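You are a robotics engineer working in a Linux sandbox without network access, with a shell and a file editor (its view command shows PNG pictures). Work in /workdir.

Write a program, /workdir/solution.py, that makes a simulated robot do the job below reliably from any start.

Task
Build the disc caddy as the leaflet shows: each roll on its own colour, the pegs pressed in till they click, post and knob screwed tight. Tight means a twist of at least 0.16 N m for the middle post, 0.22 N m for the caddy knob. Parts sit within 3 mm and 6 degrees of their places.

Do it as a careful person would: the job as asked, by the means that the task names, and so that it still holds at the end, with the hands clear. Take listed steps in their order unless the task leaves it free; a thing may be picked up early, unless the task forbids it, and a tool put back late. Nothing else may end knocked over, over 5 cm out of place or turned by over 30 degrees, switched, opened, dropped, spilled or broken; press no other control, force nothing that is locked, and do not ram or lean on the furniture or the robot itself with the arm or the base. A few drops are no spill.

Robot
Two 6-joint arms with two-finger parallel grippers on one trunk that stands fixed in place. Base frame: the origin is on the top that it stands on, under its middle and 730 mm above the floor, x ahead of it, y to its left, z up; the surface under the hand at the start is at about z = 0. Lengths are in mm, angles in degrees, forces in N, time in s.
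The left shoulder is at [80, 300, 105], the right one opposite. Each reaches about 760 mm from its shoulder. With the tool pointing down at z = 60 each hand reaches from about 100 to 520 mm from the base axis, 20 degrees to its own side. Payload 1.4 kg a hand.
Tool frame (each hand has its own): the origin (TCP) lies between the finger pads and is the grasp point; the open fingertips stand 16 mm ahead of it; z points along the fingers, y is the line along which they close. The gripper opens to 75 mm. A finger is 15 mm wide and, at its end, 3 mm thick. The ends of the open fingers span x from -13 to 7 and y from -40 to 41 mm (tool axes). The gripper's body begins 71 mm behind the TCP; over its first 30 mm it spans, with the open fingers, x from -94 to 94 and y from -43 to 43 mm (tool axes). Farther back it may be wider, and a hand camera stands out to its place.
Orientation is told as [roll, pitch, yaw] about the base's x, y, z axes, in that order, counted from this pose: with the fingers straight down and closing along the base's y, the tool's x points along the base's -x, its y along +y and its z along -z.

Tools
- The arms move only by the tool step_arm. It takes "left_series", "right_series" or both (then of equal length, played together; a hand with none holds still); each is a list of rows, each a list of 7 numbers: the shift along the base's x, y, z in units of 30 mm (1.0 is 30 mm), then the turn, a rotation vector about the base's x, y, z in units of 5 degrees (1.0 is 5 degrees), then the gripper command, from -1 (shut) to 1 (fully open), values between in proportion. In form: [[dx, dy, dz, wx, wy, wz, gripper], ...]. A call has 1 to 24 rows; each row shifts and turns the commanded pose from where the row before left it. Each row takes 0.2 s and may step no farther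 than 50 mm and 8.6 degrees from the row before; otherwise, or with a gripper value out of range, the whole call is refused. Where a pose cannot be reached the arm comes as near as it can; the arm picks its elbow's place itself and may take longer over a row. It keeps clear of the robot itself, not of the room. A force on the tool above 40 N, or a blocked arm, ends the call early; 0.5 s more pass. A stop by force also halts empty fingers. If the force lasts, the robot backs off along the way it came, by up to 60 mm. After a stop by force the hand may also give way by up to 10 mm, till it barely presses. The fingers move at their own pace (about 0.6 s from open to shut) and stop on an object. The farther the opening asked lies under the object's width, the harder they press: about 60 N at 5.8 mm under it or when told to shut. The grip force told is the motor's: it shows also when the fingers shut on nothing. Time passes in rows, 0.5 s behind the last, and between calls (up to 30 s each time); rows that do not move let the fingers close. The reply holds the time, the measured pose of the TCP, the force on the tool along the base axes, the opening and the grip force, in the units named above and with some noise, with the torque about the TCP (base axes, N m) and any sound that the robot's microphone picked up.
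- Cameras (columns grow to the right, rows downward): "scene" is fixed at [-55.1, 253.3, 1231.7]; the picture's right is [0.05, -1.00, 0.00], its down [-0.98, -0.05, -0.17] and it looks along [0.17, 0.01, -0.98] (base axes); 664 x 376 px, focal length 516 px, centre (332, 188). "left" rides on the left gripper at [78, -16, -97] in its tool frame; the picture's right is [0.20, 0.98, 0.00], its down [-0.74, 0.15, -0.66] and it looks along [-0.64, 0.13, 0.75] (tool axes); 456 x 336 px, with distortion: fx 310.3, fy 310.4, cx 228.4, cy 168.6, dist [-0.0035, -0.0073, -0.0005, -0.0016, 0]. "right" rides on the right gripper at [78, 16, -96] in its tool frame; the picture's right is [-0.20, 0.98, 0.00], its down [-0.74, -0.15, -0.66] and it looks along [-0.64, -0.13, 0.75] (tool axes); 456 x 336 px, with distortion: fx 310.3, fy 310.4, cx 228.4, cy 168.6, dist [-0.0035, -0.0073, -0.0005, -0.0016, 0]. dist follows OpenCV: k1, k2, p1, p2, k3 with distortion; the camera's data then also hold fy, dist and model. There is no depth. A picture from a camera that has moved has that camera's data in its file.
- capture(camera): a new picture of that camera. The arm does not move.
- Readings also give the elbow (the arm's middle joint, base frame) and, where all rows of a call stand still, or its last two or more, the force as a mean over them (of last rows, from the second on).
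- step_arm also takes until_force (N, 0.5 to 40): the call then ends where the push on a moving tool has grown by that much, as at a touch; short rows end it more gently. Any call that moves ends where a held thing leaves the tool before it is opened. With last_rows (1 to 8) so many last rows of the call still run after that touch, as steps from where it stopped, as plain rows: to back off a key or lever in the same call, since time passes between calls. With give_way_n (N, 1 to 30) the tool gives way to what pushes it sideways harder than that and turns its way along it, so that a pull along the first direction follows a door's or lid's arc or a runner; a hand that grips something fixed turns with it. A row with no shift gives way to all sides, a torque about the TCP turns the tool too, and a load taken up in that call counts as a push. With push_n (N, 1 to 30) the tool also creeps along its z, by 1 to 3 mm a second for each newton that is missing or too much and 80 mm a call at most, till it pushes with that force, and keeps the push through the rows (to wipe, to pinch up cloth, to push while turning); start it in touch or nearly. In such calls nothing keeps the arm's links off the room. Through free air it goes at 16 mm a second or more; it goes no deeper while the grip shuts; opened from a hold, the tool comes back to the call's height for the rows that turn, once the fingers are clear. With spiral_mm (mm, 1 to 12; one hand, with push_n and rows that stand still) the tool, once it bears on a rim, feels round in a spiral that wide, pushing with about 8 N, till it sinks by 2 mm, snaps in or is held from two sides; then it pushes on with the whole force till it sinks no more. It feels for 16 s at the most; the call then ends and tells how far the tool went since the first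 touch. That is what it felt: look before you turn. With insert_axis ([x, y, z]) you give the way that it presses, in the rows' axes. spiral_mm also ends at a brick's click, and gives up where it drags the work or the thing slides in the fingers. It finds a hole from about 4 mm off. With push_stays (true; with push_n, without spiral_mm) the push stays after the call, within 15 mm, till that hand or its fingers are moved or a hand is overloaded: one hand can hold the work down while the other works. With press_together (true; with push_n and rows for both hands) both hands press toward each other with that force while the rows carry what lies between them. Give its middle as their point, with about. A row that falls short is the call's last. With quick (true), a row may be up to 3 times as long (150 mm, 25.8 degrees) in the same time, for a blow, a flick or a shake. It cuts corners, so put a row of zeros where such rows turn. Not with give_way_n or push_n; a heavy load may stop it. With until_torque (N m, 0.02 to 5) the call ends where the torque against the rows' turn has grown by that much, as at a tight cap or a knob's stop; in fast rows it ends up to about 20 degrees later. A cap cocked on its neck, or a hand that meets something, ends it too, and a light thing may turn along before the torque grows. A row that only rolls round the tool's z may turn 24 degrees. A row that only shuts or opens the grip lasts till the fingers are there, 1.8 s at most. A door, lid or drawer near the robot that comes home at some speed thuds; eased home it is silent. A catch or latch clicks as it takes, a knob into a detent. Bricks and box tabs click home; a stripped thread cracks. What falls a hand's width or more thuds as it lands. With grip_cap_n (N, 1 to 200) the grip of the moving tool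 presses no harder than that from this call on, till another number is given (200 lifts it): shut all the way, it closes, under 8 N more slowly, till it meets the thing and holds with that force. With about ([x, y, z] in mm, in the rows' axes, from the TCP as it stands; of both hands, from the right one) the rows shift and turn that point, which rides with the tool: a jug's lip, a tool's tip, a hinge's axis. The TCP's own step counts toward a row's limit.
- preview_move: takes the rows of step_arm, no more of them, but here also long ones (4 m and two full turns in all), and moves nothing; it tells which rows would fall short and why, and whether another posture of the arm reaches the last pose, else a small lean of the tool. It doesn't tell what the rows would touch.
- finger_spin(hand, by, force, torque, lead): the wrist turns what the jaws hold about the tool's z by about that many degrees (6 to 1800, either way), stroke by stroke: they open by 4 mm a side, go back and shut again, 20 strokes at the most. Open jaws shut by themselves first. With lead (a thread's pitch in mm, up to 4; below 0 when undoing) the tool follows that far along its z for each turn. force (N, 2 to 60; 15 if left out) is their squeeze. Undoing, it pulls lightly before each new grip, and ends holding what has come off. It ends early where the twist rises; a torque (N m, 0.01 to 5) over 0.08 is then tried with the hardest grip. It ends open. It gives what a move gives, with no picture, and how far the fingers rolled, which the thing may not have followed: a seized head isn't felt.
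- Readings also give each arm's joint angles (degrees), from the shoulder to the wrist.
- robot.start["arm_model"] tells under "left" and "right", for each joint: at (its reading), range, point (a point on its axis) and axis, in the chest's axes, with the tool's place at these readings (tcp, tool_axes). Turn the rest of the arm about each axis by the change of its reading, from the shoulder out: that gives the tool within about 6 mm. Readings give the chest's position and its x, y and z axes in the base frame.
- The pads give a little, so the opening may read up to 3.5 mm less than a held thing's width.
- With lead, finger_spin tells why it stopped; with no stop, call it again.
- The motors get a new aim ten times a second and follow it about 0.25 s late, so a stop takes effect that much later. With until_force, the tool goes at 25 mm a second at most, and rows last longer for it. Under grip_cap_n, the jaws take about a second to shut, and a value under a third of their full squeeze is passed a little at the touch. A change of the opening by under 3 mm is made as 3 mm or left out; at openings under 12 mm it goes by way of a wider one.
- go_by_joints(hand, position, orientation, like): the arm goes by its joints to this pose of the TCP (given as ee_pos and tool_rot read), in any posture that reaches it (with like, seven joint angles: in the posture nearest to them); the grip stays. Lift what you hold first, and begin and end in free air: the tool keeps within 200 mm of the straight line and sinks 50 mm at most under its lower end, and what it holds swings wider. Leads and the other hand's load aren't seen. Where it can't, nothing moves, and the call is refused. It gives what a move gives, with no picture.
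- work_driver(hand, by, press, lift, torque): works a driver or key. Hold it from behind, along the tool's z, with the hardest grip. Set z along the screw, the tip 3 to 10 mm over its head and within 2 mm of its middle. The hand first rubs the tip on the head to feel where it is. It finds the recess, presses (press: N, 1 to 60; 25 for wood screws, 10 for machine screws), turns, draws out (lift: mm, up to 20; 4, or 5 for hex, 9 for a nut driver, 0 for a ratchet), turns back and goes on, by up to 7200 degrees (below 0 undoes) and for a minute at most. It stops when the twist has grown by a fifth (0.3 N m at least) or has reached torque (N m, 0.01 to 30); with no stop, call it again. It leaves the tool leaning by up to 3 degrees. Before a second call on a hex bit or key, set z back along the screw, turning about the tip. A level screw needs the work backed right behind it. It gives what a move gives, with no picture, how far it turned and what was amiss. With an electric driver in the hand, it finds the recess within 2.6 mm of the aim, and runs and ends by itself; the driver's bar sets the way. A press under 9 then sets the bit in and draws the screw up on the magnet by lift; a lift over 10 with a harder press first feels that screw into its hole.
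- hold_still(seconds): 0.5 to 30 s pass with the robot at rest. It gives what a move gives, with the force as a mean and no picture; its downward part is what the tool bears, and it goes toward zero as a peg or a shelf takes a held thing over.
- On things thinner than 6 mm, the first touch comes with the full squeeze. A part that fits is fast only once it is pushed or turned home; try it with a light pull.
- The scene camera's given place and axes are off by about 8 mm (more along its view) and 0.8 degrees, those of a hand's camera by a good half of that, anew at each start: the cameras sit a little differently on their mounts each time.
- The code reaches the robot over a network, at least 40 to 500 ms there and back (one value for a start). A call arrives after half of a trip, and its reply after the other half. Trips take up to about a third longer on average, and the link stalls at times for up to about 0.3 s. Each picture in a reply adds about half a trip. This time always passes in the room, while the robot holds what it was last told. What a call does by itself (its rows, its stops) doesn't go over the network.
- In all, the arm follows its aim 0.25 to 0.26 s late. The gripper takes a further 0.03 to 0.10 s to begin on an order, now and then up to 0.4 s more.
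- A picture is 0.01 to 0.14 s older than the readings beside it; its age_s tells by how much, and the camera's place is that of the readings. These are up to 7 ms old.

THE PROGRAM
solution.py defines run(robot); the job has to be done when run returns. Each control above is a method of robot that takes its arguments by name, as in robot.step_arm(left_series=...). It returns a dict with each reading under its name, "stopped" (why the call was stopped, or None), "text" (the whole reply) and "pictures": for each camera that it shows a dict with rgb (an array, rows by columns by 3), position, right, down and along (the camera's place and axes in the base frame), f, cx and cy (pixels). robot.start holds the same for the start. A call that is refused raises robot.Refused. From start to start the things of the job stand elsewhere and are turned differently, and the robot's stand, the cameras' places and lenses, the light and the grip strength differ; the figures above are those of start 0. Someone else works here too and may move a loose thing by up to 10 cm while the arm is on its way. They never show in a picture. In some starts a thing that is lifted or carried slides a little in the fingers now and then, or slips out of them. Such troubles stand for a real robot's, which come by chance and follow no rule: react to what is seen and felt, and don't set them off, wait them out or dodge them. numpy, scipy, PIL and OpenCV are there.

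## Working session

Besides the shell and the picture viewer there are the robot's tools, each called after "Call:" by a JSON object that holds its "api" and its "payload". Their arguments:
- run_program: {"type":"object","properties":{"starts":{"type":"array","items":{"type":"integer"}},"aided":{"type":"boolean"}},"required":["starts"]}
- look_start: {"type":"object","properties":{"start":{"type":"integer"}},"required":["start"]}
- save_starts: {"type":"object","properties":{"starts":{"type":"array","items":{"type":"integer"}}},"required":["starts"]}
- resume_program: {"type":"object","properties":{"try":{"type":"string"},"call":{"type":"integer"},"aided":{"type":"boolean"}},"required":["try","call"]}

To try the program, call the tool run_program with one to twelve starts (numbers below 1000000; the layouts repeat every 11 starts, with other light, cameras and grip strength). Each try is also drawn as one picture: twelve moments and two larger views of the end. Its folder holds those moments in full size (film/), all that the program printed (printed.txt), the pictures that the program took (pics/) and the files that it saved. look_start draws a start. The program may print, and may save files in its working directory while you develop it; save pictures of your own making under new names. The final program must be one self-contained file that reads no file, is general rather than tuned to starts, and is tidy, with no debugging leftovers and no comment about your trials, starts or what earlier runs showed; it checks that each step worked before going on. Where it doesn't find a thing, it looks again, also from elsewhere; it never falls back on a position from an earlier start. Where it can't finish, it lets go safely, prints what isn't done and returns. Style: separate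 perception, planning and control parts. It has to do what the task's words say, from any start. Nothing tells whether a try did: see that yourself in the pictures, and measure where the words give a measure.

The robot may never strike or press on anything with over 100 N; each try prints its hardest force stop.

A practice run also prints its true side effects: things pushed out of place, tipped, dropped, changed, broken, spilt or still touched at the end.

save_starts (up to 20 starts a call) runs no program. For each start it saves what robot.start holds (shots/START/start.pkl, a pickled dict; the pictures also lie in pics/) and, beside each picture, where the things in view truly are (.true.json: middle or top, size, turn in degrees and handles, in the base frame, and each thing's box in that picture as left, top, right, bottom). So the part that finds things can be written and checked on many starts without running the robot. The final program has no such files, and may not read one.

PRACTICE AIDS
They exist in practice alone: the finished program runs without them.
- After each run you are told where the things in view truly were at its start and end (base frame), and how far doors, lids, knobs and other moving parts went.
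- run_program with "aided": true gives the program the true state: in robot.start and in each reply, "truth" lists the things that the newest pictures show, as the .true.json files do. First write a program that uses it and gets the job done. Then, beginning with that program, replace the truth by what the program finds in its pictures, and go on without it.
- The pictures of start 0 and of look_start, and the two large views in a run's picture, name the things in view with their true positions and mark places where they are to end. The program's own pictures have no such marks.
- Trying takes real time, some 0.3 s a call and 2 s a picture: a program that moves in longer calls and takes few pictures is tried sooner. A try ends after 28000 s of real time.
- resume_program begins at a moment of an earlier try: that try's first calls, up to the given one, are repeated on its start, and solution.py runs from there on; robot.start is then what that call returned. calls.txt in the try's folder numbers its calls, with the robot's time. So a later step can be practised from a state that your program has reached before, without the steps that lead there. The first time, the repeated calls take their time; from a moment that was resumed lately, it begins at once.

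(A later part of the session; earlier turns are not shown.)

```bash
cd /workdir && cat src/25_search.py src/30_models.py src/33_room.py
```

```text
# ======================================================================================
# Perception: searching the table
# ======================================================================================

@dataclass
class Probe:
    """Pairs of points on the two sides of a thing's outline, and the tone expected on the inner side.

    Its x axis points to the camera, unless the thing's own heading is searched for."""
    inside: np.ndarray
    outside: np.ndarray
    tones: np.ndarray

    @staticmethod
    def of(pairs):
        return Probe(*(np.array(column, float) for column in zip(*pairs)))

    def thinned(self, stride):
        return Probe(self.inside[::stride], self.outside[::stride], self.tones[::stride])

    def lit(self):
        """The probe for a thing that lies, whose side is turned to the light."""
        return Probe(self.inside, self.outside, self.tones * [1, 0.85, 0.8] + [0.4, 0, 0])


def side_pairs(radius, heights, tone, gap):
    front = math.sqrt(radius ** 2 - (radius - gap) ** 2)
    return [((front, side * (radius - gap), z), (0, side * (radius + gap), z), tone)
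            for z in heights for side in (-1, 1)]


def rim_pairs(radius, height, angles, tone, gap, centre=(0, 0, 0)):
    middle = np.add(centre, height * UP)
    return [(middle + polar(radius - gap, a), middle + polar(radius + gap, a), tone) for a in angles]


def seam_pairs(radius, inner, outer, tone):
    """Pairs above each other on the side of a cylinder that faces the camera."""
    return [(polar(radius, a) + inner * UP, polar(radius, a) + outer * UP, tone) for a in (-40, 0, 40)]


def table_spots(low, high, step):
    xs, ys = np.arange(low[0], high[0], step), np.arange(low[1], high[1], step)
    return np.stack(np.meshgrid(xs, ys, [0.0], indexing="ij"), -1).reshape(-1, 3)


def probe_scores(views, probe, spots, axis=UP, fronts=None):
    """How well a probe fits at each spot with its z along axis, from 0 to 1, over the views that show the spot."""
    spread = np.array([0.5, 0.1, 0.1]) + np.outer(abs(probe.tones[:, 2]), [0, 0.02, 0.2])
    total, weight = np.zeros(len(spots)), np.full(len(spots), 0.25)
    middles = spots + probe.inside[:, 2].mean() * axis
    for view in views:
        pixels, depth = view.project(middles), view.local(middles)[:, 2]
        near = np.flatnonzero((depth > 40) & (abs(pixels - view.centre) < view.centre + 40).all(1))
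        frames = frames_along(axis, view.eye - spots[near] if fronts is None else fronts[near]).swapaxes(1, 2)
        inner, outer = (view.project(spots[near, None] + points @ frames) for points in (probe.inside, probe.outside))
        seen = view.shows(inner) & view.shows(outer)
        inner, outer = view.tones(inner), view.tones(outer)
        likeness = np.exp(-0.5 * (((inner - probe.tones) / spread) ** 2).sum(-1))
        step = 1 - np.exp(-(((inner - outer) / [0.2, 0.1, 0.12]) ** 2).sum(-1))
        sharpness = np.clip(view.focal[0] / depth[near], 0, 1) ** 2 if len(views) > 1 else 1.0
        total[near] += sharpness * (likeness * step * seen).mean(1)
        weight[near] += sharpness * seen.mean(1)
    return total / weight


def sifted_scores(views, probe, spots, axis=UP):
    """probe_scores for the spots that look best at a first glance, and 0 for the others."""
    glance = probe_scores(views, probe.thinned(5), spots, axis)
    best = np.argsort(-glance)[:max(len(spots) // 20, 300)]
    scores = np.zeros(len(spots))
    scores[best] = probe_scores(views, probe, spots[best], axis)
    return scores


# ======================================================================================
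# The shapes of the hand and of the kit (origin at the foot of a thing, z up)
# ======================================================================================

# The robot's camera mast, the arms' feet and their plates, as cylinders (x, y, radius, top)
ROBOT_CYLINDERS = [(0, 0, 58, 70), (0, 0, 42, 150), (-35, 0, 45, 280), (-100, 0, 60, 900),
                   (60, 300, 52, 105), (60, -300, 52, 105), *((60, y, 42, 8) for y in (-365, -235, 235, 365))]
UPPER_ARM_RADIUS = 38.0
WRIST_MOTOR = np.array(list(itertools.product((0, 50, 100), (-33, 33), (-33, 35))), float)
FULL_OPENING = 75.0
PAD = np.array([-1.0, 0.0, 10.0])
# z, least x, greatest x, and the inner and outer face measured from half the opening
FINGER_LEVELS = [(16.2, -4.5, 6.4, 0.1, 2.9), (2.9, -16.6, 6.4, 0.1, 5.2), (-10.8, -29.3, 6.5, 1.0, 7.6),
                 (-28.0, -45.2, 6.6, 2.1, 14.7), (-39.0, -54.0, 7.0, 3.0, 19.5), (-50.0, -73.0, 7.0, 4.0, 24.5),
                 (-56.5, -94.0, 7.0, 4.5, 25.5), (-68.0, -94.0, 7.0, 4.5, 25.5)]
# The ranges of x, y and z of the gripper's body, its camera and the wrist
HAND_BOXES = [((-94, 7), (-43, 43), (-101, -62.5)), ((68, 102), (-32, 32), (-122, -88)),
              ((-75, -13), (-31, 31), (-140, -101)), ((-13, 30), (-14, 14), (-145, -122)),
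              ((30, 68), (-22, 22), (-130, -108)), ((-76, -12), (-32, 32), (-195, -140))]


def finger_sections(opening):
    """The fingers as 2 x 2 x 2 arrays of corners, tips first."""
    return [np.array([[[(x, side * (opening / 2 + y), level[0]) for y in level[3:]] for x in level[1:3]]
                      for level in pair])
            for pair in zip(FINGER_LEVELS, FINGER_LEVELS[1:]) for side in (-1, 1)]


def hand_sections(opening, boxes=HAND_BOXES):
    boxes = [np.array(list(itertools.product(*box)), float).reshape(2, 2, 2, 3) for box in boxes]
    return finger_sections(opening) + boxes


@functools.lru_cache
def hand_points(opening, spacing=20):
    """Points all over the surface of the hand."""
    points = []
    for corners in hand_sections(opening):
        sizes = [np.linalg.norm(np.diff(corners, axis=axis), axis=-1).max() for axis in range(3)]
        blends = [np.linspace([1, 0], [0, 1], int(size / spacing) + 2) for size in sizes]
        grid = np.einsum("ai,bj,ck,ijkd->abcd", *blends, corners)
        skin = np.ones(grid.shape[:3], bool)
        skin[1:-1, 1:-1, 1:-1] = False
        points.append(grid[skin])
    return np.vstack(points)


def finger_shape(opening):
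    """The outline of the dark fingers' ends, without their outer rear corners, which are cut away."""
    ends = [corners.reshape(8, 3)[[0, 2, 3, 4, 6, 7]] for corners in finger_sections(opening)[:6]]
    spans = [(3.5, 99), (-10, 2.3), (-27, -11.5)]
    return Shape([Piece(end, tuple(unit([1, 0.9, 0.7])), spans[k // 2]) for k, end in enumerate(ends)])


COLOURS = {"green": (80, 140, 95), "blue": (80, 120, 180), "pink": (190, 135, 140),
           "white": (190, 195, 205), "yellow": (190, 170, 60)}
TONES = {"green": (4.8, -0.36, 0.11), "blue": (4.85, -0.29, -0.4), "pink": (4.95, 0.25, 0.13),
         "white": (5.2, -0.03, -0.02), "yellow": (4.95, 0.1, 0.68),
         "walnut top": (4.1, 0.15, 0.19), "walnut side": (3.45, 0.29, 0.48),
         "brass top": (4.7, 0.19, 0.85), "brass side": (3.95, 0.38, 1.3), "bore": (3.2, 0.35, 0.7),
         "band": (3.95, 0.26, 0.53), "beech": (4.35, 0.22, 0.45), "under the lid": (4.65, 0.07, 0.15),
         "hole": (3.45, 0.28, 0.56), "table": (4.54, 0.21, 0.445)}

BASE_TOP, SOCKET_TOP, STUD_TOP = 22.0, 34.9, 36.0
THREAD_LEAD = 1.25
POCKETS = {colour: polar(57.8, 72 * k) for k, colour in enumerate(COLOURS)}
SOCKETS = [polar(88.0, 72 * k + side * 15.92) for k in range(5) for side in (-1, 1)]
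RACK_HOLES = [np.array([40.0 * k, 24.0 * side, 8.0]) for k in range(-2, 3) for side in (-1, 1)]


def base_shape():
    pieces = [turned_piece([(105.25, 0), (105.25, 21.15)], contrast=unit([1, 0.8, 0.4]), span=(18, 99))]
    from_brass = unit([-0.7, -0.7, 0.5])
    pieces.append(turned_piece([(3.45, BASE_TOP), (3.45, STUD_TOP)], contrast=from_brass))
    for colour, centre in POCKETS.items():
        to_wood = unit(np.subtract((60, 45, 45), COLOURS[colour]))
        pieces.append(turned_piece([(28.25, 26.2), (28.25, 26.65)], centre, contrast=to_wood))
    for centre in SOCKETS:
        pieces.append(turned_piece([(5.07, SOCKET_TOP)], centre, contrast=unit([1, 0.8, 0.1])))
        pieces.append(turned_piece([(6.75, BASE_TOP), (6.75, SOCKET_TOP)], centre, contrast=from_brass))
    sockets = [(x, y, 6.75, BASE_TOP, SOCKET_TOP) for x, y, _ in SOCKETS]
    return Shape(pieces, [(0, 0, 104, 0, 20.5), *sockets], [(0, 0, 106, 0, 27)])


def base_probe(filled):
    """The colours round the base: its pockets, or the tops of the rolls that stand in them."""
    return Probe.of([pair for colour, centre in POCKETS.items() for pair in rim_pairs(
        *((25, 70) if colour in filled else (28, 26)), range(0, 360, 45), TONES[colour], 7, centre)])


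BASE_SHAPE = base_shape()
BASE_EDGE = Probe.of(rim_pairs(105, 21, range(0, 360, 12), TONES["walnut top"], 7))
RACK_SHAPE = Shape([Piece(np.array([(x, y, 18.0) for x in (-100.2, 100.2) for y in (-42.1, 42.1)]))],
                   [(x, 0, 42, 0, 17) for x in (-58, -20, 20, 58)])
HOLE_SHAPE = Shape([Piece(np.array([(x, y, 10.0) for x in (-4.5, 4.5) for y in (-4.5, 4.5)]), unit([1, 0.8, 0.5]))])
HOLE_PROBE = Probe.of(rim_pairs(5, 10, range(0, 360, 60), TONES["hole"], 4.5))


@dataclass(eq=False)
class Kind:
    """What a sort of part looks like, how it is taken, and how far above its seat it meets the caddy.

    A part with a thread also has the height at which that catches, and the twist that makes it tight."""
    name: str
    shape: Shape
    probe: Probe
    grip_height: float
    grip_width: float
    squeeze: float
    pitches: tuple
    entry: float
    catch: float = 0.0
    tight: float = 0.0

    @property
    def height(self):
        return self.shape.bulk[:, 4].max()

    @property
    def radius(self):
        return self.shape.bulk[:, 2].max()

    def resting(self, axis):
        """Its pose on the table at the origin, standing or else lying along a level axis."""
        return pose_of((1 - axis[2]) * (self.radius * UP - self.height / 3 * axis), frames_along(axis, (1, 1, 1)))


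def roll_kind(colour):
    top, side = TONES[colour], np.subtract(TONES[colour], (0.6, 0, 0))
    shape = Shape([turned_piece([(25, 0), (25, 48)])] + [turned_piece([(25, z)]) for z in (17, 31, 48)],
                  [(0, 0, 25, 0, 48)])
    probe = Probe.of(side_pairs(25, (8, 39), side, 4) + rim_pairs(25, 48, range(60, 301, 30), top, 5)
                     + seam_pairs(25, 24, 39, TONES["band"]) + seam_pairs(25, 39, 24, side)
                     + seam_pairs(25, 9, 24, side))
    return Kind(colour + " roll", shape, probe, 39, 50, 20, (8, 0, 16, 24, 32, -8, 40, -16, -24), 13)


ROLLS = {colour: roll_kind(colour) for colour in COLOURS}
POST = Kind(
    "post",
    Shape([turned_piece([(13.8, 0.7), (13.8, 92.3)]), turned_piece([(13.8, 16.5)]),
           turned_piece([(4, 92), (4, 142.2), (2.8, 143.7)])],
          [(0, 0, 13.8, 0, 92), (0, 0, 4, 92, 143)]),
    Probe.of(side_pairs(14, range(22, 90, 12), TONES["walnut side"], 4) + side_pairs(14, (7,), TONES["brass side"], 4)
             + seam_pairs(14, 7, 22, TONES["brass side"]) + seam_pairs(14, 22, 7, TONES["walnut side"])
             + side_pairs(4, (108, 124), TONES["brass side"], 4)),
    76, 28, 200, (0, 8, 16, 24, 32), 14, 6, 0.16)
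PEG = Kind(
    "peg",
    Shape([turned_piece([(6, 10)] + [(6 * math.cos(a), 75 + 6 * math.sin(a)) for a in np.linspace(0, 1.5, 6)])],
          [(0, 0, 4.8, 0, 10), (0, 0, 6, 10, 76), (0, 0, 3, 76, 80)]),
    Probe.of(side_pairs(6, range(18, 76, 8), TONES["beech"], 2.5)
             + [((0, y, 78), (-5, 2 * y, 84), TONES["beech"]) for y in (-2, 0, 2)]),
    62, 12, 200, (0, 8, 16, 24, 32), 10)
LID = Kind(
    "lid",
    Shape([turned_piece([(103.1, 0), (103.1, 4)]), turned_piece([(19.7, 4.3), (19.7, 25.9)]),
           turned_piece([(19.7, 25.9)]), turned_piece([(4.5, 26)])], [(0, 0, 19.7, 4.3, 26)], [(0, 0, 104, 0, 4)]),
    Probe.of(rim_pairs(104, 4, range(0, 360, 24), TONES["under the lid"], 7)
             + rim_pairs(20, 26, range(90, 271, 30), TONES["beech"], 5)
             + [(polar(30, a) + 4 * UP, polar(20, a) + 15 * UP, TONES["under the lid"]) for a in range(-60, 61, 20)]),
    16, 40, 200, (20, 24, 16, 28, 34, 8, 0), 52)
COLLAR = Kind(
    "collar",
    Shape([turned_piece([(12.6, 0), (12.6, 15.8)]), turned_piece([(5.2, 16)])], [(0, 0, 12.6, 0, 16)]),
    Probe.of(side_pairs(13, (4, 10), TONES["brass side"], 3)
             + rim_pairs(13, 16, range(90, 271, 45), TONES["brass top"], 4)
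             + [(polar(13, a) + 6 * UP, polar(19, a), TONES["brass side"]) for a in (-40, 0, 40)]
             + [((0, 0, 16), (0, y, 16), TONES["bore"]) for y in (-9, 9)]),
    12, 25, 200, (20, 24, 16, 28, 34, 8, 0), 26)
KNOB = Kind(
    "knob",
    Shape([turned_piece([(12.2, 0), (12.2, 14)]),
           turned_piece([(14.6, 14), (17.7, 18), (18, 23), (17.4, 31.2), (12.5, 35.2), (5, 37)])],
          [(0, 0, 12.2, 0, 14), (0, 0, 14.6, 14, 34), (0, 0, 17.4, 18, 31), (0, 0, 8, 30, 36)]),
    Probe.of(side_pairs(18, (20, 26), TONES["walnut side"], 4) + side_pairs(12, (3,), TONES["walnut side"], 4)
             + [(polar(9, a) + 35 * UP, polar(24, a) + 32 * UP, TONES["walnut top"]) for a in range(100, 261, 40)]
             + [(polar(12, a) + 5 * UP, polar(19, a), TONES["walnut side"]) for a in (-40, 0, 40)]),
    25, 36, 200, (20, 24, 16, 28, 34, 8, 0), 12, 8, 0.22)


# ======================================================================================
# Perception: the walls beside the table and the leaflets behind the kit
# ======================================================================================

TABLE_LOW, TABLE_HIGH = (-40.0, -620.0), (620.0, 900.0)
WALL_BEYOND_TABLE, OVERVIEW_DOUBT = 15.0, 25.0
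LEAFLET_LEAN, LEAFLET_TOP = 0.55, 290.0


def colour_cast(views):
    """A camera's cast, from the table's wood: the yellower half of what the views show of its top."""
    points = table_spots((100, -450), (450, 600), 6)
    pixels = [view.project(points) for view in views]
    tones = np.vstack([sample(view.tone_image, seen[view.shows(seen)]) for view, seen in zip(views, pixels)])
    return np.median(tones[tones[:, 2] >= np.median(tones[:, 2])], axis=0) - TONES["table"]


def ground_map(view, xs, ys):
    """For a grid on the table: where the view shows it, where it shows wood, and where paper."""
    points = np.stack(np.broadcast_arrays(xs[:, None], ys[None], 0.0), -1)
    pixels = view.project(points)
    seen = view.shows(pixels) & (view.local(points)[..., 2] > 40)
    light, _, yellow = np.moveaxis(view.tones(pixels), -1, 0)
    return np.array([seen, seen & (yellow > 0.26), seen & (yellow < 0.26) & (light > 4.3)])


class Room:
    """What the arms have to keep off, apart from the things on the table."""

    def __init__(self, overview):
        overview.cast = colour_cast([overview])
        self.left, self.right = (sign * (self.wall_distance(overview, sign) - OVERVIEW_DOUBT) for sign in (1, -1))
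        self.ys = np.arange(TABLE_LOW[1], TABLE_HIGH[1], 5.0)
        self.leaflet_foot = np.full(len(self.ys), 2000.0)
        self.berth = 12.0

    @staticmethod
    def wall_distance(overview, sign):
        """Where the table ends on one side. A wall may stand there."""
        distances = np.arange(380.0, 1100.0, 5.0)
        seen, wood, _ = ground_map(overview, np.arange(-40.0, 600.0, 8.0), sign * distances).sum(1)
        table = np.flatnonzero(wood >= 6)
        if len(table) == 0 or seen[table[-1] + 1:table[-1] + 17].sum() < 500:
            return 2000.0
        return distances[table[-1]] + WALL_BEYOND_TABLE

    def refine_walls(self, views):
        """Measure the walls again in closer views, where these show them."""
        def refined(wall):
            ys = wall + np.sign(wall) * np.arange(-60, 70, 4.0)
            seen, wood, _ = sum(ground_map(view, np.arange(-20.0, 500.0, 8.0), ys).astype(int) for view in views).sum(1)
            table = np.flatnonzero(wood > 0.5 * seen)
            if len(table) == 0 or seen[table[-1] + 1:table[-1] + 4].sum() < 90:
                return wall
            return ys[table[-1]] + np.sign(wall) * WALL_BEYOND_TABLE

        self.left, self.right = refined(self.left), refined(self.right)

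    def add_leaflets(self, views, cylinders):
        """Note where the table gives way to large sheets that are none of the known things."""
        xs = np.arange(250.0, 720.0, 5.0)
        seen, wood, paper = sum(ground_map(view, xs, self.ys).astype(int) for view in views)
        sheet = (paper > 0) & (wood < 0.4 * seen) & (self.ys < self.left - 30) & (self.ys > self.right + 30)
        for x, y, radius, _ in cylinders:
            sheet &= np.hypot(xs[:, None] - x, self.ys - y) > radius + 6
        sheet = cv2.morphologyEx(cv2.medianBlur(sheet.astype(np.uint8), 7), cv2.MORPH_OPEN, np.ones((5, 21)))
        foot = np.where(sheet.any(0), xs[sheet.argmax(0)], 2000.0)
        foot = cv2.erode(foot[None], np.ones((1, 9)))[0]
        self.leaflet_foot = np.minimum(self.leaflet_foot, foot)

    def clearance(self, points):
        x, y, z = points.T
        ahead = np.interp(y, self.ys, self.leaflet_foot) + LEAFLET_LEAN * z - x
        leaflet = np.maximum(ahead / math.hypot(1, LEAFLET_LEAN), z - LEAFLET_TOP)
        return float(min(leaflet.min(), self.left - y.max(), y.min() - self.right)) - self.berth

    def allow_closer(self):
        self.berth = max(self.berth - 6, 0)
```

```bash
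cd /workdir && cat src/35_world.py
```

```text
# ======================================================================================
# Perception: what stands where
# ======================================================================================

GLIMPSED, FOUND, SURE = 0.18, 0.3, 0.45


@dataclass(eq=False)
class Thing:
    shape: Shape
    pose: np.ndarray = None

    @property
    def position(self):
        return self.pose[:3, 3]

    @property
    def cylinders(self):
        """Upright cylinders (x, y, radius, top) round the thing."""
        lean = length(self.pose[:2, 2])
        slices = np.array([(x, y, z, radius) for x, y, radius, bottom, top in self.shape.bulk
                           for z in np.linspace(top, bottom, round(lean * (top - bottom) / 8) + 1)])
        centres = carry(self.pose, slices[:, :3])
        return np.c_[centres[:, :2], slices[:, 3], centres[:, 2] + lean * slices[:, 3]]


@dataclass(eq=False)
class Part(Thing):
    """A part of the kit, with its place on the base. A peg also has its place in the rack."""
    kind: Kind = None
    seat: np.ndarray = None
    hole: np.ndarray = None
    threaded: bool = False
    mounted: bool = False
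    last_seen: np.ndarray = None

    @staticmethod
    def of(kind, seat, hole=None):
        return Part(kind.shape, None, kind, np.array(seat, float), hole)

    @property
    def lying(self):
        return is_lying(self.pose)


def standing(spot, yaw=0.0):
    return pose_of((spot[0], spot[1], 0), rot_z(yaw))


def is_lying(pose):
    return pose[2, 2] < 0.7


def levelled(pose):
    return standing(pose[:3, 3], heading(pose[:3, 0]))


def spots_round(point, reach, step=2.5):
    return table_spots(point[:2] - reach, point[:2] + reach + 1, step)


def find_mount(view, mount, opening):
    """Where the camera sits on the hand, from the fingers' outline in its picture."""
    shape, view = finger_shape(opening), view.seen_from(mount)
    starts = [pose_of(mount[:3, :2] @ shift) for shift in itertools.product((0, -7, 7), repeat=2)]
    fit = best_fit(fit_pose(view, shape, np.eye(4), [6, 6, 6, 0.02, 0.02, 0.02], reaches=(16, 12, 8, 5, 3, 2, 2),
                            start=start) for start in starts)
    return shifted(mount, -fit.pose[:3, 3])


def search_base(views, filled=(), spots=None):
    """The likeliest level pose of the base, and its score."""
    spots = table_spots(TABLE_LOW, TABLE_HIGH, 5) if spots is None else spots
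    centres = spots[np.argsort(-sifted_scores(views, BASE_EDGE, spots))[:250]]
    fronts = [polar(1, angle) for angle in range(0, 360, 6)]
    centres, fronts = np.repeat(centres, len(fronts), 0), np.tile(fronts, (len(centres), 1))
    scores = probe_scores(views, base_probe(filled), centres, fronts=fronts)
    return standing(centres[scores.argmax()], heading(fronts[scores.argmax()])), float(scores.max())


def search_rack(views, filled, free):
    """The likeliest pose of the rack, given which of its holes have pegs in them, and its score."""
    spots = table_spots(TABLE_LOW, TABLE_HIGH, 2.5)
    rows, columns = (len(np.unique(spots[:, k])) for k in (0, 1))
    maps, best = [], (None, 0.0)
    for probe in (HOLE_PROBE, PEG.probe):
        scores = sifted_scores(views, probe, spots + RACK_HOLES[0][2] * UP) * free(spots)
        maps.append(np.pad(cv2.dilate(scores.reshape(rows, -1).astype(np.float32), np.ones((2, 2))), 40))
    for yaw in range(0, 360, 2):
        corners = np.round(np.array(RACK_HOLES) @ rot_z(yaw).T / 2.5).astype(int) + 40
        total = np.mean([maps[full][i:i + rows, j:j + columns] for full, (i, j, _) in zip(filled, corners)], 0)
        if total.max() > best[1]:
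            best = standing(spots[total.argmax()] - 1.25, yaw), float(total.max())
    return best


class World:
    """The kit as last seen. A part that is in the hand, or has not been found, has no pose."""

    def __init__(self, overview):
        self.room = Room(overview)
        self.base, self.rack = Thing(BASE_SHAPE), Thing(RACK_SHAPE)
        self.post = Part.of(POST, BASE_TOP * UP)
        self.rolls = {colour: Part.of(ROLLS[colour], POCKETS[colour] + BASE_TOP * UP) for colour in COLOURS}
        self.pegs = [Part.of(PEG, socket + (SOCKET_TOP - 10.5) * UP, hole) for socket, hole in zip(SOCKETS, RACK_HOLES)]
        self.lid, self.collar, self.knob = Part.of(LID, 114 * UP), Part.of(COLLAR, 140 * UP), Part.of(KNOB, 156 * UP)
        self.footprints, self.setbacks, self.base_in_doubt = [], [], False

    @property
    def parts(self):
        return [*self.rolls.values(), self.post, self.lid, self.collar, self.knob, *self.pegs]

    @property
    def steps(self):
        """The parts of each step, in the leaflet's order."""
        return [[self.post], list(self.rolls.values()), self.pegs, [self.lid], [self.collar], [self.knob]]

    @property
    def filled(self):
        return [colour for colour, roll in self.rolls.items() if roll.mounted]

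    @property
    def caddy_shape(self):
        return BASE_SHAPE.joined((part.shape, part.seat) for part in self.parts if part.mounted)

    def things(self, *but):
        return [thing for thing in (self.base, self.rack, *self.parts) if thing.pose is not None and thing not in but]

    def cylinders(self, *but):
        return np.vstack([np.zeros((0, 4))] + [thing.cylinders for thing in self.things(*but)])

    def ground(self, spots, margin, *but):
        """The height of the known things and of the robot within margin of each spot of the table."""
        heights = np.zeros(len(spots))
        for cylinder in np.vstack([self.cylinders(*but), ROBOT_CYLINDERS]):
            heights = np.maximum(heights, cylinder[3] * (spans(spots, cylinder) < cylinder[2] + margin))
        return heights

    def free(self, spots, *but):
        """Which spots of the table are not taken by a known thing or by the robot."""
        return self.ground(spots, 4, *but) == 0

    def kit_area(self, step, margin=0.0):
        """Spots of the table that lie between places where things of the kit have stood, or within margin of those."""
        hull = cv2.convexHull(np.array(self.footprints, np.float32))
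        spots = table_spots(TABLE_LOW, TABLE_HIGH, step)
        return spots[[cv2.pointPolygonTest(hull, spot[:2].tolist(), True) >= -margin for spot in spots]]

    def set_base(self, pose):
        self.base.pose = levelled(pose)
        for part in self.parts:
            if part.mounted:
                part.pose = self.base.pose @ pose_of(part.seat)

    def set_mounted(self, part):
        part.mounted, part.pose = True, self.base.pose @ pose_of(part.seat)

    def take_up(self, part):
        part.pose = part.hole = None

    def lose(self, part):
        """Forget where a part is, and with a peg in the rack also the rack and its other pegs."""
        lost = [part] if part.hole is None else [peg for peg in self.pegs if peg.hole is not None]
        for thing in lost:
            thing.last_seen, thing.pose = (part if part.hole is None else self.rack).position, None
        if part.hole is not None:
            self.rack.pose = None

    def set_rack(self, pose):
        self.rack.pose = levelled(pose)
        for peg in self.pegs:
            if peg.hole is not None:
                peg.pose = self.rack.pose @ pose_of(peg.hole)

    def search(self, views, part, least, spots=None):
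        """Search the table for a loose part that stands upright. Gives whether it was found."""
        spots = table_spots(TABLE_LOW, TABLE_HIGH, 2.5) if spots is None else spots
        spots = spots[self.free(spots, part)]
        scores = sifted_scores(views, part.kind.probe, spots)
        note("search", part.kind.name, [(*spots[k].round().tolist(), round(float(scores[k]), 2)) for k in peaks(scores, spots, 30, 2)])  # DEV
        if len(spots) == 0 or scores.max() < least:
            return False
        part.pose = standing(spots[scores.argmax()])
        return True

    def search_fallen(self, views, part):
        """Search for a part that lies on its side or stands on something. Gives whether it was found.

        If it was not, the likeliest place is kept for a closer look."""
        kind, spots, guesses = part.kind, self.kit_area(max(part.kind.radius / 4, 3), 80), []
        spots += np.outer(self.ground(spots, 0), UP)
        for axis in [UP] + [polar(1, angle) for angle in np.arange(0, 360, 600 / kind.height)]:
            feet = spots + kind.resting(axis)[:3, 3]
            scores = sifted_scores(views, kind.probe if axis is UP else kind.probe.lit(), feet, axis)
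            guesses.append((scores.max(), shifted(kind.resting(axis), spots[scores.argmax()])))
        guesses.sort(key=lambda guess: -guess[0])
        trials = [[self.fit_fallen(view, part, pose, 8) for view in views] for _, pose in guesses[:10]]
        for (score, pose), fits in zip(guesses, trials): note("fallen", round(score, 2), pose[:3, 3], pose[:3, 2], [(round(f.support, 2), f.count) for f in fits if f.count > 30])  # DEV
        evidence = [sum(fit.count for fit in fits if fit.support > 0.8) for fits in trials]
        pose = best_fit(trials[np.argmax(evidence)]).pose
        if max(evidence) < 90:
            part.last_seen = pose[:3, 3]
            return False
        part.pose = pose if is_lying(pose) else pose_of(pose[:3, 3])
        return True

    def fit_fallen(self, view, part, pose, reach):
        middle = pose_of(carry(pose, part.kind.height / 3 * UP))
        return fit_pose(view, part.shape, pose, [reach, reach, 3, 4, 4, 6], self.things(part),
                        (10, 8, 5, 3, 2, 2), middle)

    def search_pegs(self, views):
        """Search the table for the rack with the pegs that are still in it."""
        pegs = [peg for peg in self.pegs if peg.hole is not None]
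        pose, score = search_rack(views, [peg in pegs for peg in self.pegs],
                                  lambda spots: self.free(spots, self.rack, *pegs))
        note("rack", pose[:3, 3], heading(pose[:3, 0]), score)  # DEV
        if score > 0.8 * FOUND:
            self.set_rack(pose)
        return score > 0.8 * FOUND

    def search_again(self, views, part, least, near=None):
        if part.hole is not None:
            return self.search_pegs(views)
        views = [view.without(self.things(part, self.lid)) for view in views]
        return self.search(views, part, least, None if near is None else spots_round(near, 160))

    def search_base_again(self, views):
        """Search for the base round where it was. Gives whether it was found."""
        pose, _ = search_base(views, self.filled, spots_round(self.base.position, 130, 5))
        fit = best_fit(fit_pose(view, self.caddy_shape, pose, [10, 10, 1.5, 0.4, 0.4, 5], (), (14, 10, 6, 4, 3, 2, 2),
                                start=start) for view in views for start in (pose, self.base.pose))
        note("base again", difference(fit.pose, self.base.pose), fit.support, fit.count)  # DEV
        if fit.support > 0.5:
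            self.set_base(fit.pose)
            self.base_in_doubt = False
        return fit.support > 0.5

    def sight_base(self, view):
        """The base's pose in the axes of a camera whose own pose is only roughly known, or None."""
        pose, score = search_base([view], self.filled)
        fit = fit_pose(view, self.caddy_shape, pose, [30, 30, 30, 6, 6, 6], reaches=(20, 14, 10, 6, 4, 3, 2, 2))
        return inverse(view.pose) @ fit.pose if score > 0.2 and fit.support > 0.6 else None

    def take_in(self, views):
        """Search a survey for all that has not been found yet. A glimpse will do, as a closer look follows."""
        for part in self.parts:
            if part.pose is None and part.hole is None:
                self.search(views, part, GLIMPSED)
        if self.rack.pose is None:
            self.search_pegs(views)
        self.room.refine_walls(views)
        self.room.add_leaflets(views, self.cylinders())
        note("walls", self.room.left, self.room.right)  # DEV
        self.footprints += [thing.position[:2] for thing in self.things()]

    def locate(self, view, part, reach=10.0):
        """Measure a loose part within reach of where it was. Gives its pose as this picture has it, or None."""
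        if part.hole is not None:
            return self.locate_in_rack(view, part)
        if part.lying:
            return self.locate_lying(view, part, reach)
        spots, height = spots_round(part.position, reach), part.position[2]
        scores = probe_scores([view], part.kind.probe, spots + height * UP)
        guess = raised(standing(spots[scores.argmax()]), height)
        fit = best_fit(fit_pose(view, part.shape, part.pose, [reach, reach, 1.2, 0.3, 0.3, 0.01], self.things(part),
                                (8, 5, 3, 2, 2), start=start) for start in (part.pose, guess))
        note("locate", part.kind.name, fit.pose[:3, 3] - part.position, round(fit.support, 2), fit.count, round(scores.max(), 2))  # DEV
        if fit.support + scores.max() < 0.75 or fit.count < 12:
            return None
        part.pose = raised(standing(fit.pose[:3, 3]), height)
        return fit.pose

    def locate_lying(self, view, part, reach):
        aside = 0.7 * reach * np.cross(part.pose[:3, 2], UP)
        fit = best_fit(self.fit_fallen(view, part, shifted(part.pose, k * aside), reach) for k in (0, -1, 1))
        note("lying", part.kind.name, difference(fit.pose, part.pose), round(fit.support, 2), fit.count)  # DEV
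        if fit.support < 0.55:
            return None
        part.pose = fit.pose
        return fit.pose

    def locate_in_rack(self, view, part):
        """Measure the rack with its pegs and its empty holes, and then one peg."""
        pegs = [peg for peg in self.pegs if peg.hole is not None]
        shape = RACK_SHAPE.joined(zip((PEG.shape if peg in pegs else HOLE_SHAPE for peg in self.pegs), RACK_HOLES))
        starts = [shifted(self.rack.pose, aside * view.pose[:3, 0] * [1, 1, 0]) for aside in (0, -10, 10)]
        fit = best_fit(fit_pose(view, shape, self.rack.pose, [8, 8, 1.5, 0.4, 0.4, 4], self.things(self.rack, *pegs),
                                (10, 7, 5, 3, 2, 2), start=start) for start in starts)
        note("rack", difference(fit.pose, self.rack.pose), round(fit.support, 2), fit.count)  # DEV
        if fit.support < 0.55:
            return None
        self.set_rack(fit.pose)
        expected = fit.pose @ pose_of(part.hole)
        fit = fit_pose(view, part.shape, expected, [0.6, 0.6, 0.2, 0.3, 0.3, 0.01], self.things(part), (4, 3, 2, 2))
        note("in rack", difference(fit.pose, expected), round(fit.support, 2), fit.count)  # DEV
        return fit.pose if fit.support > 0.45 else expected

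    def locate_base(self, view, load=None):
        """Measure the base with what is on it. Gives its pose as this picture has it, or None."""
        mounted = [part for part in self.parts if part.mounted]
        others = self.things(self.base, *mounted) + ([] if load is None else [load])
        fit = fit_pose(view, self.caddy_shape, self.base.pose, [4, 4, 1.5, 0.4, 0.4, 3], others, (14, 8, 5, 3, 2, 2))
        note("base", difference(fit.pose, self.base.pose), round(fit.support, 2), fit.count)  # DEV
        if fit.support < 0.4 or fit.count < 40:
            return None
        self.set_base(fit.pose)
        return fit.pose

    def locate_seated(self, view, part, gap):
        """Measure a part that is about gap above its seat. Gives its pose and its offset from the seat, or None."""
        expected = self.base.pose @ pose_of(part.seat + gap * UP)
        part.pose = None
        base = self.locate_base(view, Thing(part.shape, expected))
        if base is None:
            part.pose = expected
            return None
        seat = base @ pose_of(part.seat)
        fit = best_fit(fit_pose(view, part.shape, raised(seat, gap), [0.8, 0.8, 5, 1, 1, 0.01], self.things(),
                                start=raised(seat, gap + rise)) for rise in (-3, 0, 3, 6))
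        offset = difference(inverse(seat) @ fit.pose, np.eye(4))
        note("seated", part.kind.name, offset, round(fit.support, 2), fit.count)  # DEV
        part.pose = self.base.pose @ pose_of(part.seat + offset[:3])
        return (fit.pose, offset) if fit.support > 0.55 else None

    def locate_held(self, view, tool, part, held):
        """Measure a part's pose in the tool's axes, or None. It can slide and tip between the pads."""
        pose, pads = tool @ held, tool @ pose_of(PAD)
        fit = fit_pose(view, part.shape, pose, [1.0, 0.3, 2.0, 0.3, 0.5, 0.1], self.things(), (8, 5, 3, 2, 2), pads)
        starts = [raised(swung(pose, pads[:3, 3], turn(tip * tool[:3, 1])), -slide)
                  for slide in (0, 4, 8, 13) for tip in (0, -8, 8)]
        slid = best_fit(fit_pose(view, part.shape, pose, [4, 0.3, 8, 0.3, 5, 0.1], self.things(), (8, 5, 3, 2, 2),
                                 pads, start) for start in starts)
        note("held", part.kind.name, *(x for f in (fit, slid) for x in (difference(inverse(tool) @ f.pose, held), round(f.support, 2), f.count)))  # DEV
        if slid.support > fit.support + 0.2 and slid.count > fit.count:
            fit = slid
        return inverse(tool) @ fit.pose if fit.support > 0.45 else None

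    def search_held(self, view, tool, part, held):
        """The likeliest pose in the tool's axes of a part that may have slid or swung far between the pads."""
        pads = tool @ pose_of(PAD)
        if fit_pose(view, part.shape, tool @ held, [1, 0.3, 2, 0.3, 0.5, 0.1], self.things(), frame=pads).support > 0.7:
            return held
        aside, along = np.cross(held[1, :3], UP), np.arange(-12, part.kind.height - part.kind.grip_height, 6)
        starts = [swung(tool @ held @ pose_of(across * aside - slide * UP), pads[:3, 3], turn(tip * tool[:3, 1]))
                  for across in (0, -9, 9) for slide in along
                  for tip in (0, -10, 10, -22, 22, -35, 35, -50, 50, -70, 70, -90, 90)]
        fit = max((fit_pose(view, part.shape, start, [4, 0.3, 4, 0.3, 5, 0.1], self.things(), (8, 5, 3, 2, 2), pads)
                   for start in starts), key=lambda fit: fit.count * fit.support ** 2)
        note("held search", part.kind.name, difference(inverse(tool) @ fit.pose, held), round(fit.support, 2), fit.count)  # DEV
        return inverse(tool) @ fit.pose if fit.support > 0.6 else held
```

```bash
cd /workdir && cat src/70_skills.py
```

```text
# ======================================================================================
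# Control: what one arm can do
# ======================================================================================

GUARD = 22.0
NEIGHBOURHOOD = 135.0
SEARCH_PATTERN = [(0, 0), (0, 0), (-1.5, 0), (1.5, 0), (0, 1.4), (0, -1.4), (-3, 0), (3, 0), (0, 0)]
TURNING_SQUEEZE, SNUG, WRIST_FRICTION = 15.0, 0.15, 0.12
PEG_ON_RIM = 11.5


class Worker:
    """An arm with its camera and what it holds: the part, and that part's pose in the tool's axes."""

    def __init__(self, arm, other, world):
        self.arm, self.other, self.world = arm, other, world
        self.part = self.held = self.gripped = self.slack = self.aim = None
        self.seat, self.yaw, self.awkward = np.eye(4), 0.0, False

    def planner(self, *but):
        load = np.zeros((0, 3)) if self.part is None else load_points(self.part.shape, self.held)
        return Planner(self.arm, self.other, self.world, load, but)

    # ---- Moving and looking about

    @property
    def carried(self):
        return Thing(self.part.shape, self.arm.tool @ self.held)

    def go(self, goal):
        if goal is None:
            raise Trouble("a pose is out of reach")
        self.aim = goal
        self.arm.travel(self.planner().route(self.arm.tool, goal))
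        self.aim = None

    def sink_to(self, goal, **options):
        """Go down the vertical through a pose."""
        self.aim = goal
        self.arm.follow(self.planner().upright_path(goal, self.arm.tool[2, 3], goal[2, 3]), 20, 1, **options)
        if self.arm.hindered or self.arm.tool[2, 3] > goal[2, 3] + 25:
            raise Trouble("something is in the way down")
        self.aim = None

    def rise(self):
        self.go(self.planner().gate(self.arm.tool))

    def park(self):
        self.go(self.planner().parking_pose())

    def views_from(self, poses):
        views = []
        for pose in poses:
            try:
                self.arm.travel(self.planner().route(self.arm.tool, pose))
            except Trouble:
                continue
            views.append(self.arm.look().without([] if self.part is None else [self.carried]))
        if views and not self.arm.calibrated:
            self.arm.cast = colour_cast(views)
        return self.arm.revise(views)

    def scan(self, count, spots=None):
        """Pictures of some spots, or of all the table round this arm."""
        self.rise()
        if self.part is None:
            self.arm.set_jaws(0)
        return self.views_from(self.planner().survey_poses(self.arm.lens, count, spots))

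    def calibrate(self, centre):
        """Learn the arm's errors and its camera's cast by looking at the base from all round. Gives the views."""
        arm, world = self.arm, self.world
        self.rise()
        arm.set_jaws(FULL_OPENING)
        views = self.views_from(self.planner().calibration_poses(centre, 8))
        sightings = [(view.angles, world.sight_base(view)) for view in views]
        sightings = [sighting for sighting in sightings if sighting[1] is not None]
        if len(sightings) < 4:
            raise Trouble("the base cannot be seen well enough")
        arm.model, base, misfits = arm.model.calibrated(sightings)
        note("calibrated", arm.side, len(sightings), arm.model.errors, base[:3, 3], misfits)  # DEV
        if world.base.pose is None:
            world.set_base(base)
        else:
            arm.model = arm.model.shifted_to(base, world.base.pose)
        arm.calibrated = True
        return arm.revise(views)

    # ---- Taking and letting go

    def sight(self, part, reach):
        """A loose part's pose as the camera has it now."""
        seen = self.world.locate(self.arm.look(), part, reach)
        if seen is None:
            self.world.lose(part)
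            raise Trouble(f"the {part.kind.name} is not where it was")
        return seen

    def pick(self, part, grip):
        """Grip a loose part, and lift it a little."""
        def grasp_at(pose):
            return holding(grip, pose_of(pose[:3, 3], part.pose[:3, :3]), yaw)

        arm, kind, planner = self.arm, part.kind, self.planner(part)
        _, yaw = planner.taking(part, grip)
        opening = kind.grip_width + ROOM_TO_TAKE
        self.go(planner.viewing_pose(arm.masked(arm.lens, opening), part, yaw))
        arm.set_jaws(opening, grip_cap_n=kind.squeeze)
        over_pads = kind.radius if part.lying else kind.height - kind.grip_height
        self.go(planner.reachable(raised(grasp_at(self.sight(part, 16)), over_pads + 18)))
        self.sink_to(grasp_at(self.sight(part, 8)), until_force=GUARD)
        for _ in range(3):
            seen = self.sight(part, 5)
            grasp = grasp_at(seen)
            miss = length(carry(grasp, PAD) - carry(arm.tool, PAD))
            note("grasp miss", miss, difference(grasp, arm.tool)[3:])  # DEV
            arm.settle(grasp, PAD, 0.9, 3)
            if miss < 3:
                break
        held = inverse(arm.tool) @ seen
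        arm.set_jaws(0)
        note("opening", arm.opening, arm.read("finger_force"), "held", held[:3, 3])  # DEV
        if abs(arm.opening - kind.grip_width + 1) > 4:
            part.last_seen = part.position
            self.world.take_up(part)
            raise Trouble(f"the fingers did not get the {kind.name}")
        self.part, self.awkward = part, False
        self.held = self.gripped = squared(held)
        self.world.take_up(part)
        if arm.glide(raised(arm.tool, 15), 12):
            raise Trouble(f"the {kind.name} did not come up")

    def release(self):
        """Open the fingers on a part that stands at its seat."""
        part, self.part = self.part, None
        part.pose = self.seat @ pose_of(max(self.gap, 0) * UP)
        self.relax()
        self.arm.set_jaws(part.kind.grip_width + ROOM_TO_LET_GO)

    def relax(self):
        if self.slack is not None:
            self.arm.ease(self.slack)
        self.slack = None

    def back_off(self):
        """After trouble: stop pushing, give up a part that is no longer in the fingers, and rise."""
        arm = self.arm
        if self.aim is not None:
            self.world.setbacks.append(self.aim)
        self.relax()
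        if self.part is None:
            if arm.jaw == -1 and arm.opening > 5:
                arm.set_jaws(arm.opening + 12)
        elif arm.holds_something():
            self.held = self.gripped = self.world.search_held(arm.look(), arm.tool, self.part, self.held)
        else:
            self.part.last_seen, self.part = carry(arm.tool, self.held[:3, 3]), None
        self.rise()

    # ---- Bringing a part to its seat

    @property
    def gap(self):
        """How far the foot of the held part is above the seat."""
        return (inverse(self.seat) @ self.arm.tool @ self.held)[2, 3]

    def over_seat(self, gap):
        return holding(self.held, self.seat @ pose_of(gap * UP), self.yaw)

    def require_grip(self, good, complaint):
        if not good:
            self.awkward = True
            raise Trouble(f"the {self.part.kind.name} {complaint}")

    def check_load(self, view):
        """Measure the held part, starting from how it was gripped or had last clearly slid."""
        held = self.world.locate_held(view, self.arm.tool, self.part, self.gripped)
        if held is None:
            raise Trouble(f"the {self.part.kind.name} is not seen in the fingers")
        self.held = held
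        if length(difference(held, self.gripped)[:3]) > 3:
            self.gripped = held

    def align(self):
        """Measure the held part and the base in one picture."""
        view = self.arm.look()
        self.check_load(view)
        base = self.world.locate_base(view, self.carried)
        if base is None:
            self.world.base_in_doubt = True
            raise Trouble("the base is not where it was")
        self.seat = base @ pose_of(self.part.seat)

    def bring(self, yaw=None):
        """Carry the held part to just above where it meets the caddy."""
        kind, planner = self.part.kind, self.planner()
        self.seat = self.world.base.pose @ pose_of(self.part.seat)
        merit, self.yaw = planner.giving(kind, self.held, self.seat[:3, 3]) if yaw is None else (1, yaw)
        note("bring", kind.name, round(merit), "twist", round(self.yaw - self.arm.model.bearing(self.seat[:3, 3])))  # DEV
        self.require_grip(merit > -1.5, "cannot be brought to its place in this grip")
        self.go(planner.highest(self.over_seat(kind.entry + 7), 38))
        self.align()
        self.sink_to(self.over_seat(kind.entry + 7))
        self.hover()

    def hover(self, shift=(0, 0)):
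        """Line the held part up just above where it meets the caddy, shifted ahead and to the left."""
        for _ in range(3):
            self.align()
            self.seat = shifted(self.seat, rot_z(self.yaw) @ (*shift, 0))
            goal, foot = self.over_seat(self.part.kind.entry + 4.5), self.held[:3, 3]
            miss = length((carry(goal, foot) - carry(self.arm.tool, foot))[:2])
            self.arm.settle(goal, foot)
            note("aligned", round(miss, 1), (inverse(self.seat) @ self.arm.tool @ self.held)[:3, 3])  # DEV
            if miss < 4:
                break

    def lower(self, gaps):
        """Go down through heights above the seat, until something holds the part up."""
        self.slack = self.arm.strain
        for gap in gaps:
            stopped = self.arm.glide(self.over_seat(gap), 8, rest=1)
            note("down", gap, (inverse(self.seat) @ self.arm.tool @ self.held)[:3, 3], self.arm.read("ft_force"))  # DEV
            if stopped:
                raise Trouble(f"stopped on the way down: {stopped}")
            if self.gap > max(gap, 0) + 5.5:
                break

    def tries(self):
        """Yield with the held part over its seat; if asked for more, lift it off the rim and hover beside that."""
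        for attempt, shift in enumerate(SEARCH_PATTERN):
            if attempt:
                note("rim", (inverse(self.seat) @ self.arm.tool @ self.held)[:3, 3])  # DEV
                self.relax()
                self.arm.glide(self.over_seat(self.gap + 5))
                self.hover(shift)
            yield
        raise Trouble(f"the {self.part.kind.name} does not go down")

    def seek(self, gaps, goal):
        """Lower the held part until its gap is under goal."""
        for _ in self.tries():
            self.lower(gaps)
            if self.gap < goal:
                return

    def put_down(self, spot):
        """Stand the held part on the table."""
        part, planner = self.part, self.planner()
        self.seat = pose_of(spot)
        _, self.yaw = planner.giving(part.kind, self.held, spot)
        self.go(planner.reachable(self.over_seat(50)))
        self.check_load(self.arm.look())
        self.sink_to(self.over_seat(12))
        self.arm.settle(self.over_seat(10), self.held[:3, 3], 1.5, 3)
        self.lower([3, -6])
        self.release()
        part.pose = standing(spot)
        self.sight(part, 8)

    def lay_down(self, goal):
        """Lower the held part, however it hangs, toward a pose of the tool till it meets the table, and let go."""
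        arm, planner = self.arm, self.planner()
        self.go(planner.gate(goal))
        arm.follow(planner.upright_path(goal, arm.tool[2, 3], goal[2, 3]), 20, 1, until_force=GUARD / 2)
        arm.set_jaws(arm.opening + ROOM_TO_TAKE)
        self.part.last_seen, self.part = self.carried.position, None

    def confirm(self, part, gap, below, above):
        """Look whether a part that has been let go stands where it should. Gives its pose and its gap."""
        found = self.world.locate_seated(self.arm.look(), part, gap)
        if found is None or length(found[1][:2]) > 2.5 or length(found[1][3:5]) > 4 or not below < found[1][2] < above:
            raise Trouble(f"the {part.kind.name} does not sit right")
        return found[0], found[1][2]

    def set_in(self):
        """Put the held part into its pocket or over the rod."""
        part, entry = self.part, self.part.kind.entry
        self.bring()
        self.seek([entry - 6, *np.arange(entry - 16, 5, -12), 2, -2.5], 3)
        self.release()
        self.confirm(part, 0, -6, 8)
        self.world.set_mounted(part)

    def press(self, forces):
        self.arm.ease(self.slack)
        self.arm.press(self.held[:3, 3], forces)
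        note("pressed", (inverse(self.seat) @ self.arm.tool @ self.held)[:3, 3], self.arm.clicked or None)  # DEV

    def enter_socket(self):
        """Find the socket's hole: there a light push takes the peg well below the rim.

        A hard push on the rim would swing the peg out of the fingers, so in doubt it gets only a moderate one."""
        rim = PEG_ON_RIM
        for _ in self.tries():
            self.lower([3])
            rim = min(max(rim, self.gap), PEG_ON_RIM + 3)
            if self.gap < rim - 1:
                self.press((9, 14))
                depth = rim - self.gap
                if not self.arm.clicked and 5 < depth < 6:
                    self.press((19, 24))
                if self.arm.clicked or depth >= 6:
                    return

    def grip_anew(self):
        """Take a fresh hold of a peg that stands in its socket, as it may have slid up between the pads."""
        self.relax()
        self.arm.set_jaws(PEG.grip_width + ROOM_TO_LET_GO)
        self.arm.settle(self.over_seat(4), PAD, 1.0, 3)
        self.slack = self.arm.strain
        self.arm.set_jaws(0)

    def press_in(self):
        """Press the held peg into its socket till it clicks."""
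        arm, part = self.arm, self.part
        self.bring()
        arm.clicked = False
        self.enter_socket()
        for attempt in range(3):
            if arm.clicked or length((self.carried.position - self.seat[:3, 3])[:2]) > 6:
                break
            if attempt:
                self.grip_anew()
            self.press(range(19, 45, 5))
        if not arm.clicked:
            raise Trouble("the peg did not click")
        self.release()
        self.world.set_mounted(part)

    # ---- Screwing

    def turn_to(self, yaw, centre, pace=40.0, **options):
        """Turn the hand about the vertical through centre. Gives the reason for an early end, or None."""
        arm, bearing = self.arm, self.arm.model.bearing(centre)
        twist = (yaw_of(arm.tool) - bearing + 180) % 360 - 180
        return arm.follow(turning_path(arm.model, arm.tool, centre, yaw - bearing - twist), pace, **options)

    def start_thread(self):
        """Set the held part on its thread and give it a first turn."""
        part, kind = self.part, self.part.kind
        foot = carry(self.world.base.pose, part.seat + (kind.entry + 4) * UP)
        first, last = self.planner().widest_stroke(kind, self.held, foot)
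        note("first stroke", first, last)  # DEV
        self.require_grip(abs(self.arm.opening - kind.grip_width) < 5, "hangs by its thin end")
        self.require_grip(first - last > 40, "cannot be turned in this grip")
        self.bring(min(first - 5, (first + last) / 2 + 60))
        self.seek([kind.entry - 5, kind.catch - 5], kind.catch + 4)
        self.turn_to(max(last, self.yaw - 120), self.seat[:3, 3], 15, until_torque=SNUG)
        note("started", (inverse(self.seat) @ self.arm.tool @ self.held)[:3, 3], self.arm.read("ft_force"))  # DEV
        self.release()
        part.threaded = True

    def tighten(self, kind, centre, first, last):
        """Turn on in small steps, reading the twist at rest. Gives whether it has passed the tight one for sure."""
        twists = []
        for yaw in np.arange(first - 3, max(last, first - 75), -2.5):
            self.turn_to(yaw, centre, 6, rest=2)
            twists.append(self.arm.read("wrist_torque")[2] - WRIST_FRICTION)
            if twists[-1] > kind.tight + 0.08:
                break
        note("twists", np.array(twists) + WRIST_FRICTION)  # DEV
        return max(twists) > kind.tight + 0.03

    def screw_tight(self, part):
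        """Turn a part that has caught its thread down to its seat, stroke by stroke, and tighten it."""
        arm, kind = self.arm, part.kind
        grip, first, last = self.planner(part).best_strokes(kind, part.position)
        opening, gap = kind.grip_width + ROOM_TO_TAKE, part.position[2] - part.seat[2]
        note("strokes", first, last, grip[:3, 2])  # DEV
        arm.set_jaws(opening)
        self.go(self.planner().reachable(raised(holding(grip, pose_of(part.position), first), 25)))
        foot, gap = self.confirm(part, gap, -3, kind.catch + 5)
        self.sink_to(holding(grip, pose_of(foot[:3, 3]), first), until_force=GUARD)
        snug = False
        for stroke in range(int((kind.catch + 4) / THREAD_LEAD * 360 / (first - last)) + 4):
            if snug or stroke % 3 == 0:
                foot, gap = self.confirm(part, gap, -4, kind.catch + 5)
            centre = foot[:3, 3]
            arm.settle(holding(grip, pose_of(centre), first), PAD, 1.0, 3)
            arm.set_jaws(0, grip_cap_n=200 if snug else TURNING_SQUEEZE)
            tight = snug and self.tighten(kind, centre, first, last)
            stopped = not snug and self.turn_to(last, centre, until_torque=SNUG)
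            note("stroke", stroke, snug, bool(stopped), round(yaw_of(arm.tool) - first), arm.read("wrist_torque"), arm.read("ft_force"), arm.opening)  # DEV
            arm.set_jaws(opening)
            if tight and gap < 4:
                return self.world.set_mounted(part)
            snug = bool(stopped)
            self.turn_to(first, centre)
        raise Trouble(f"the {kind.name} does not get tight")
```

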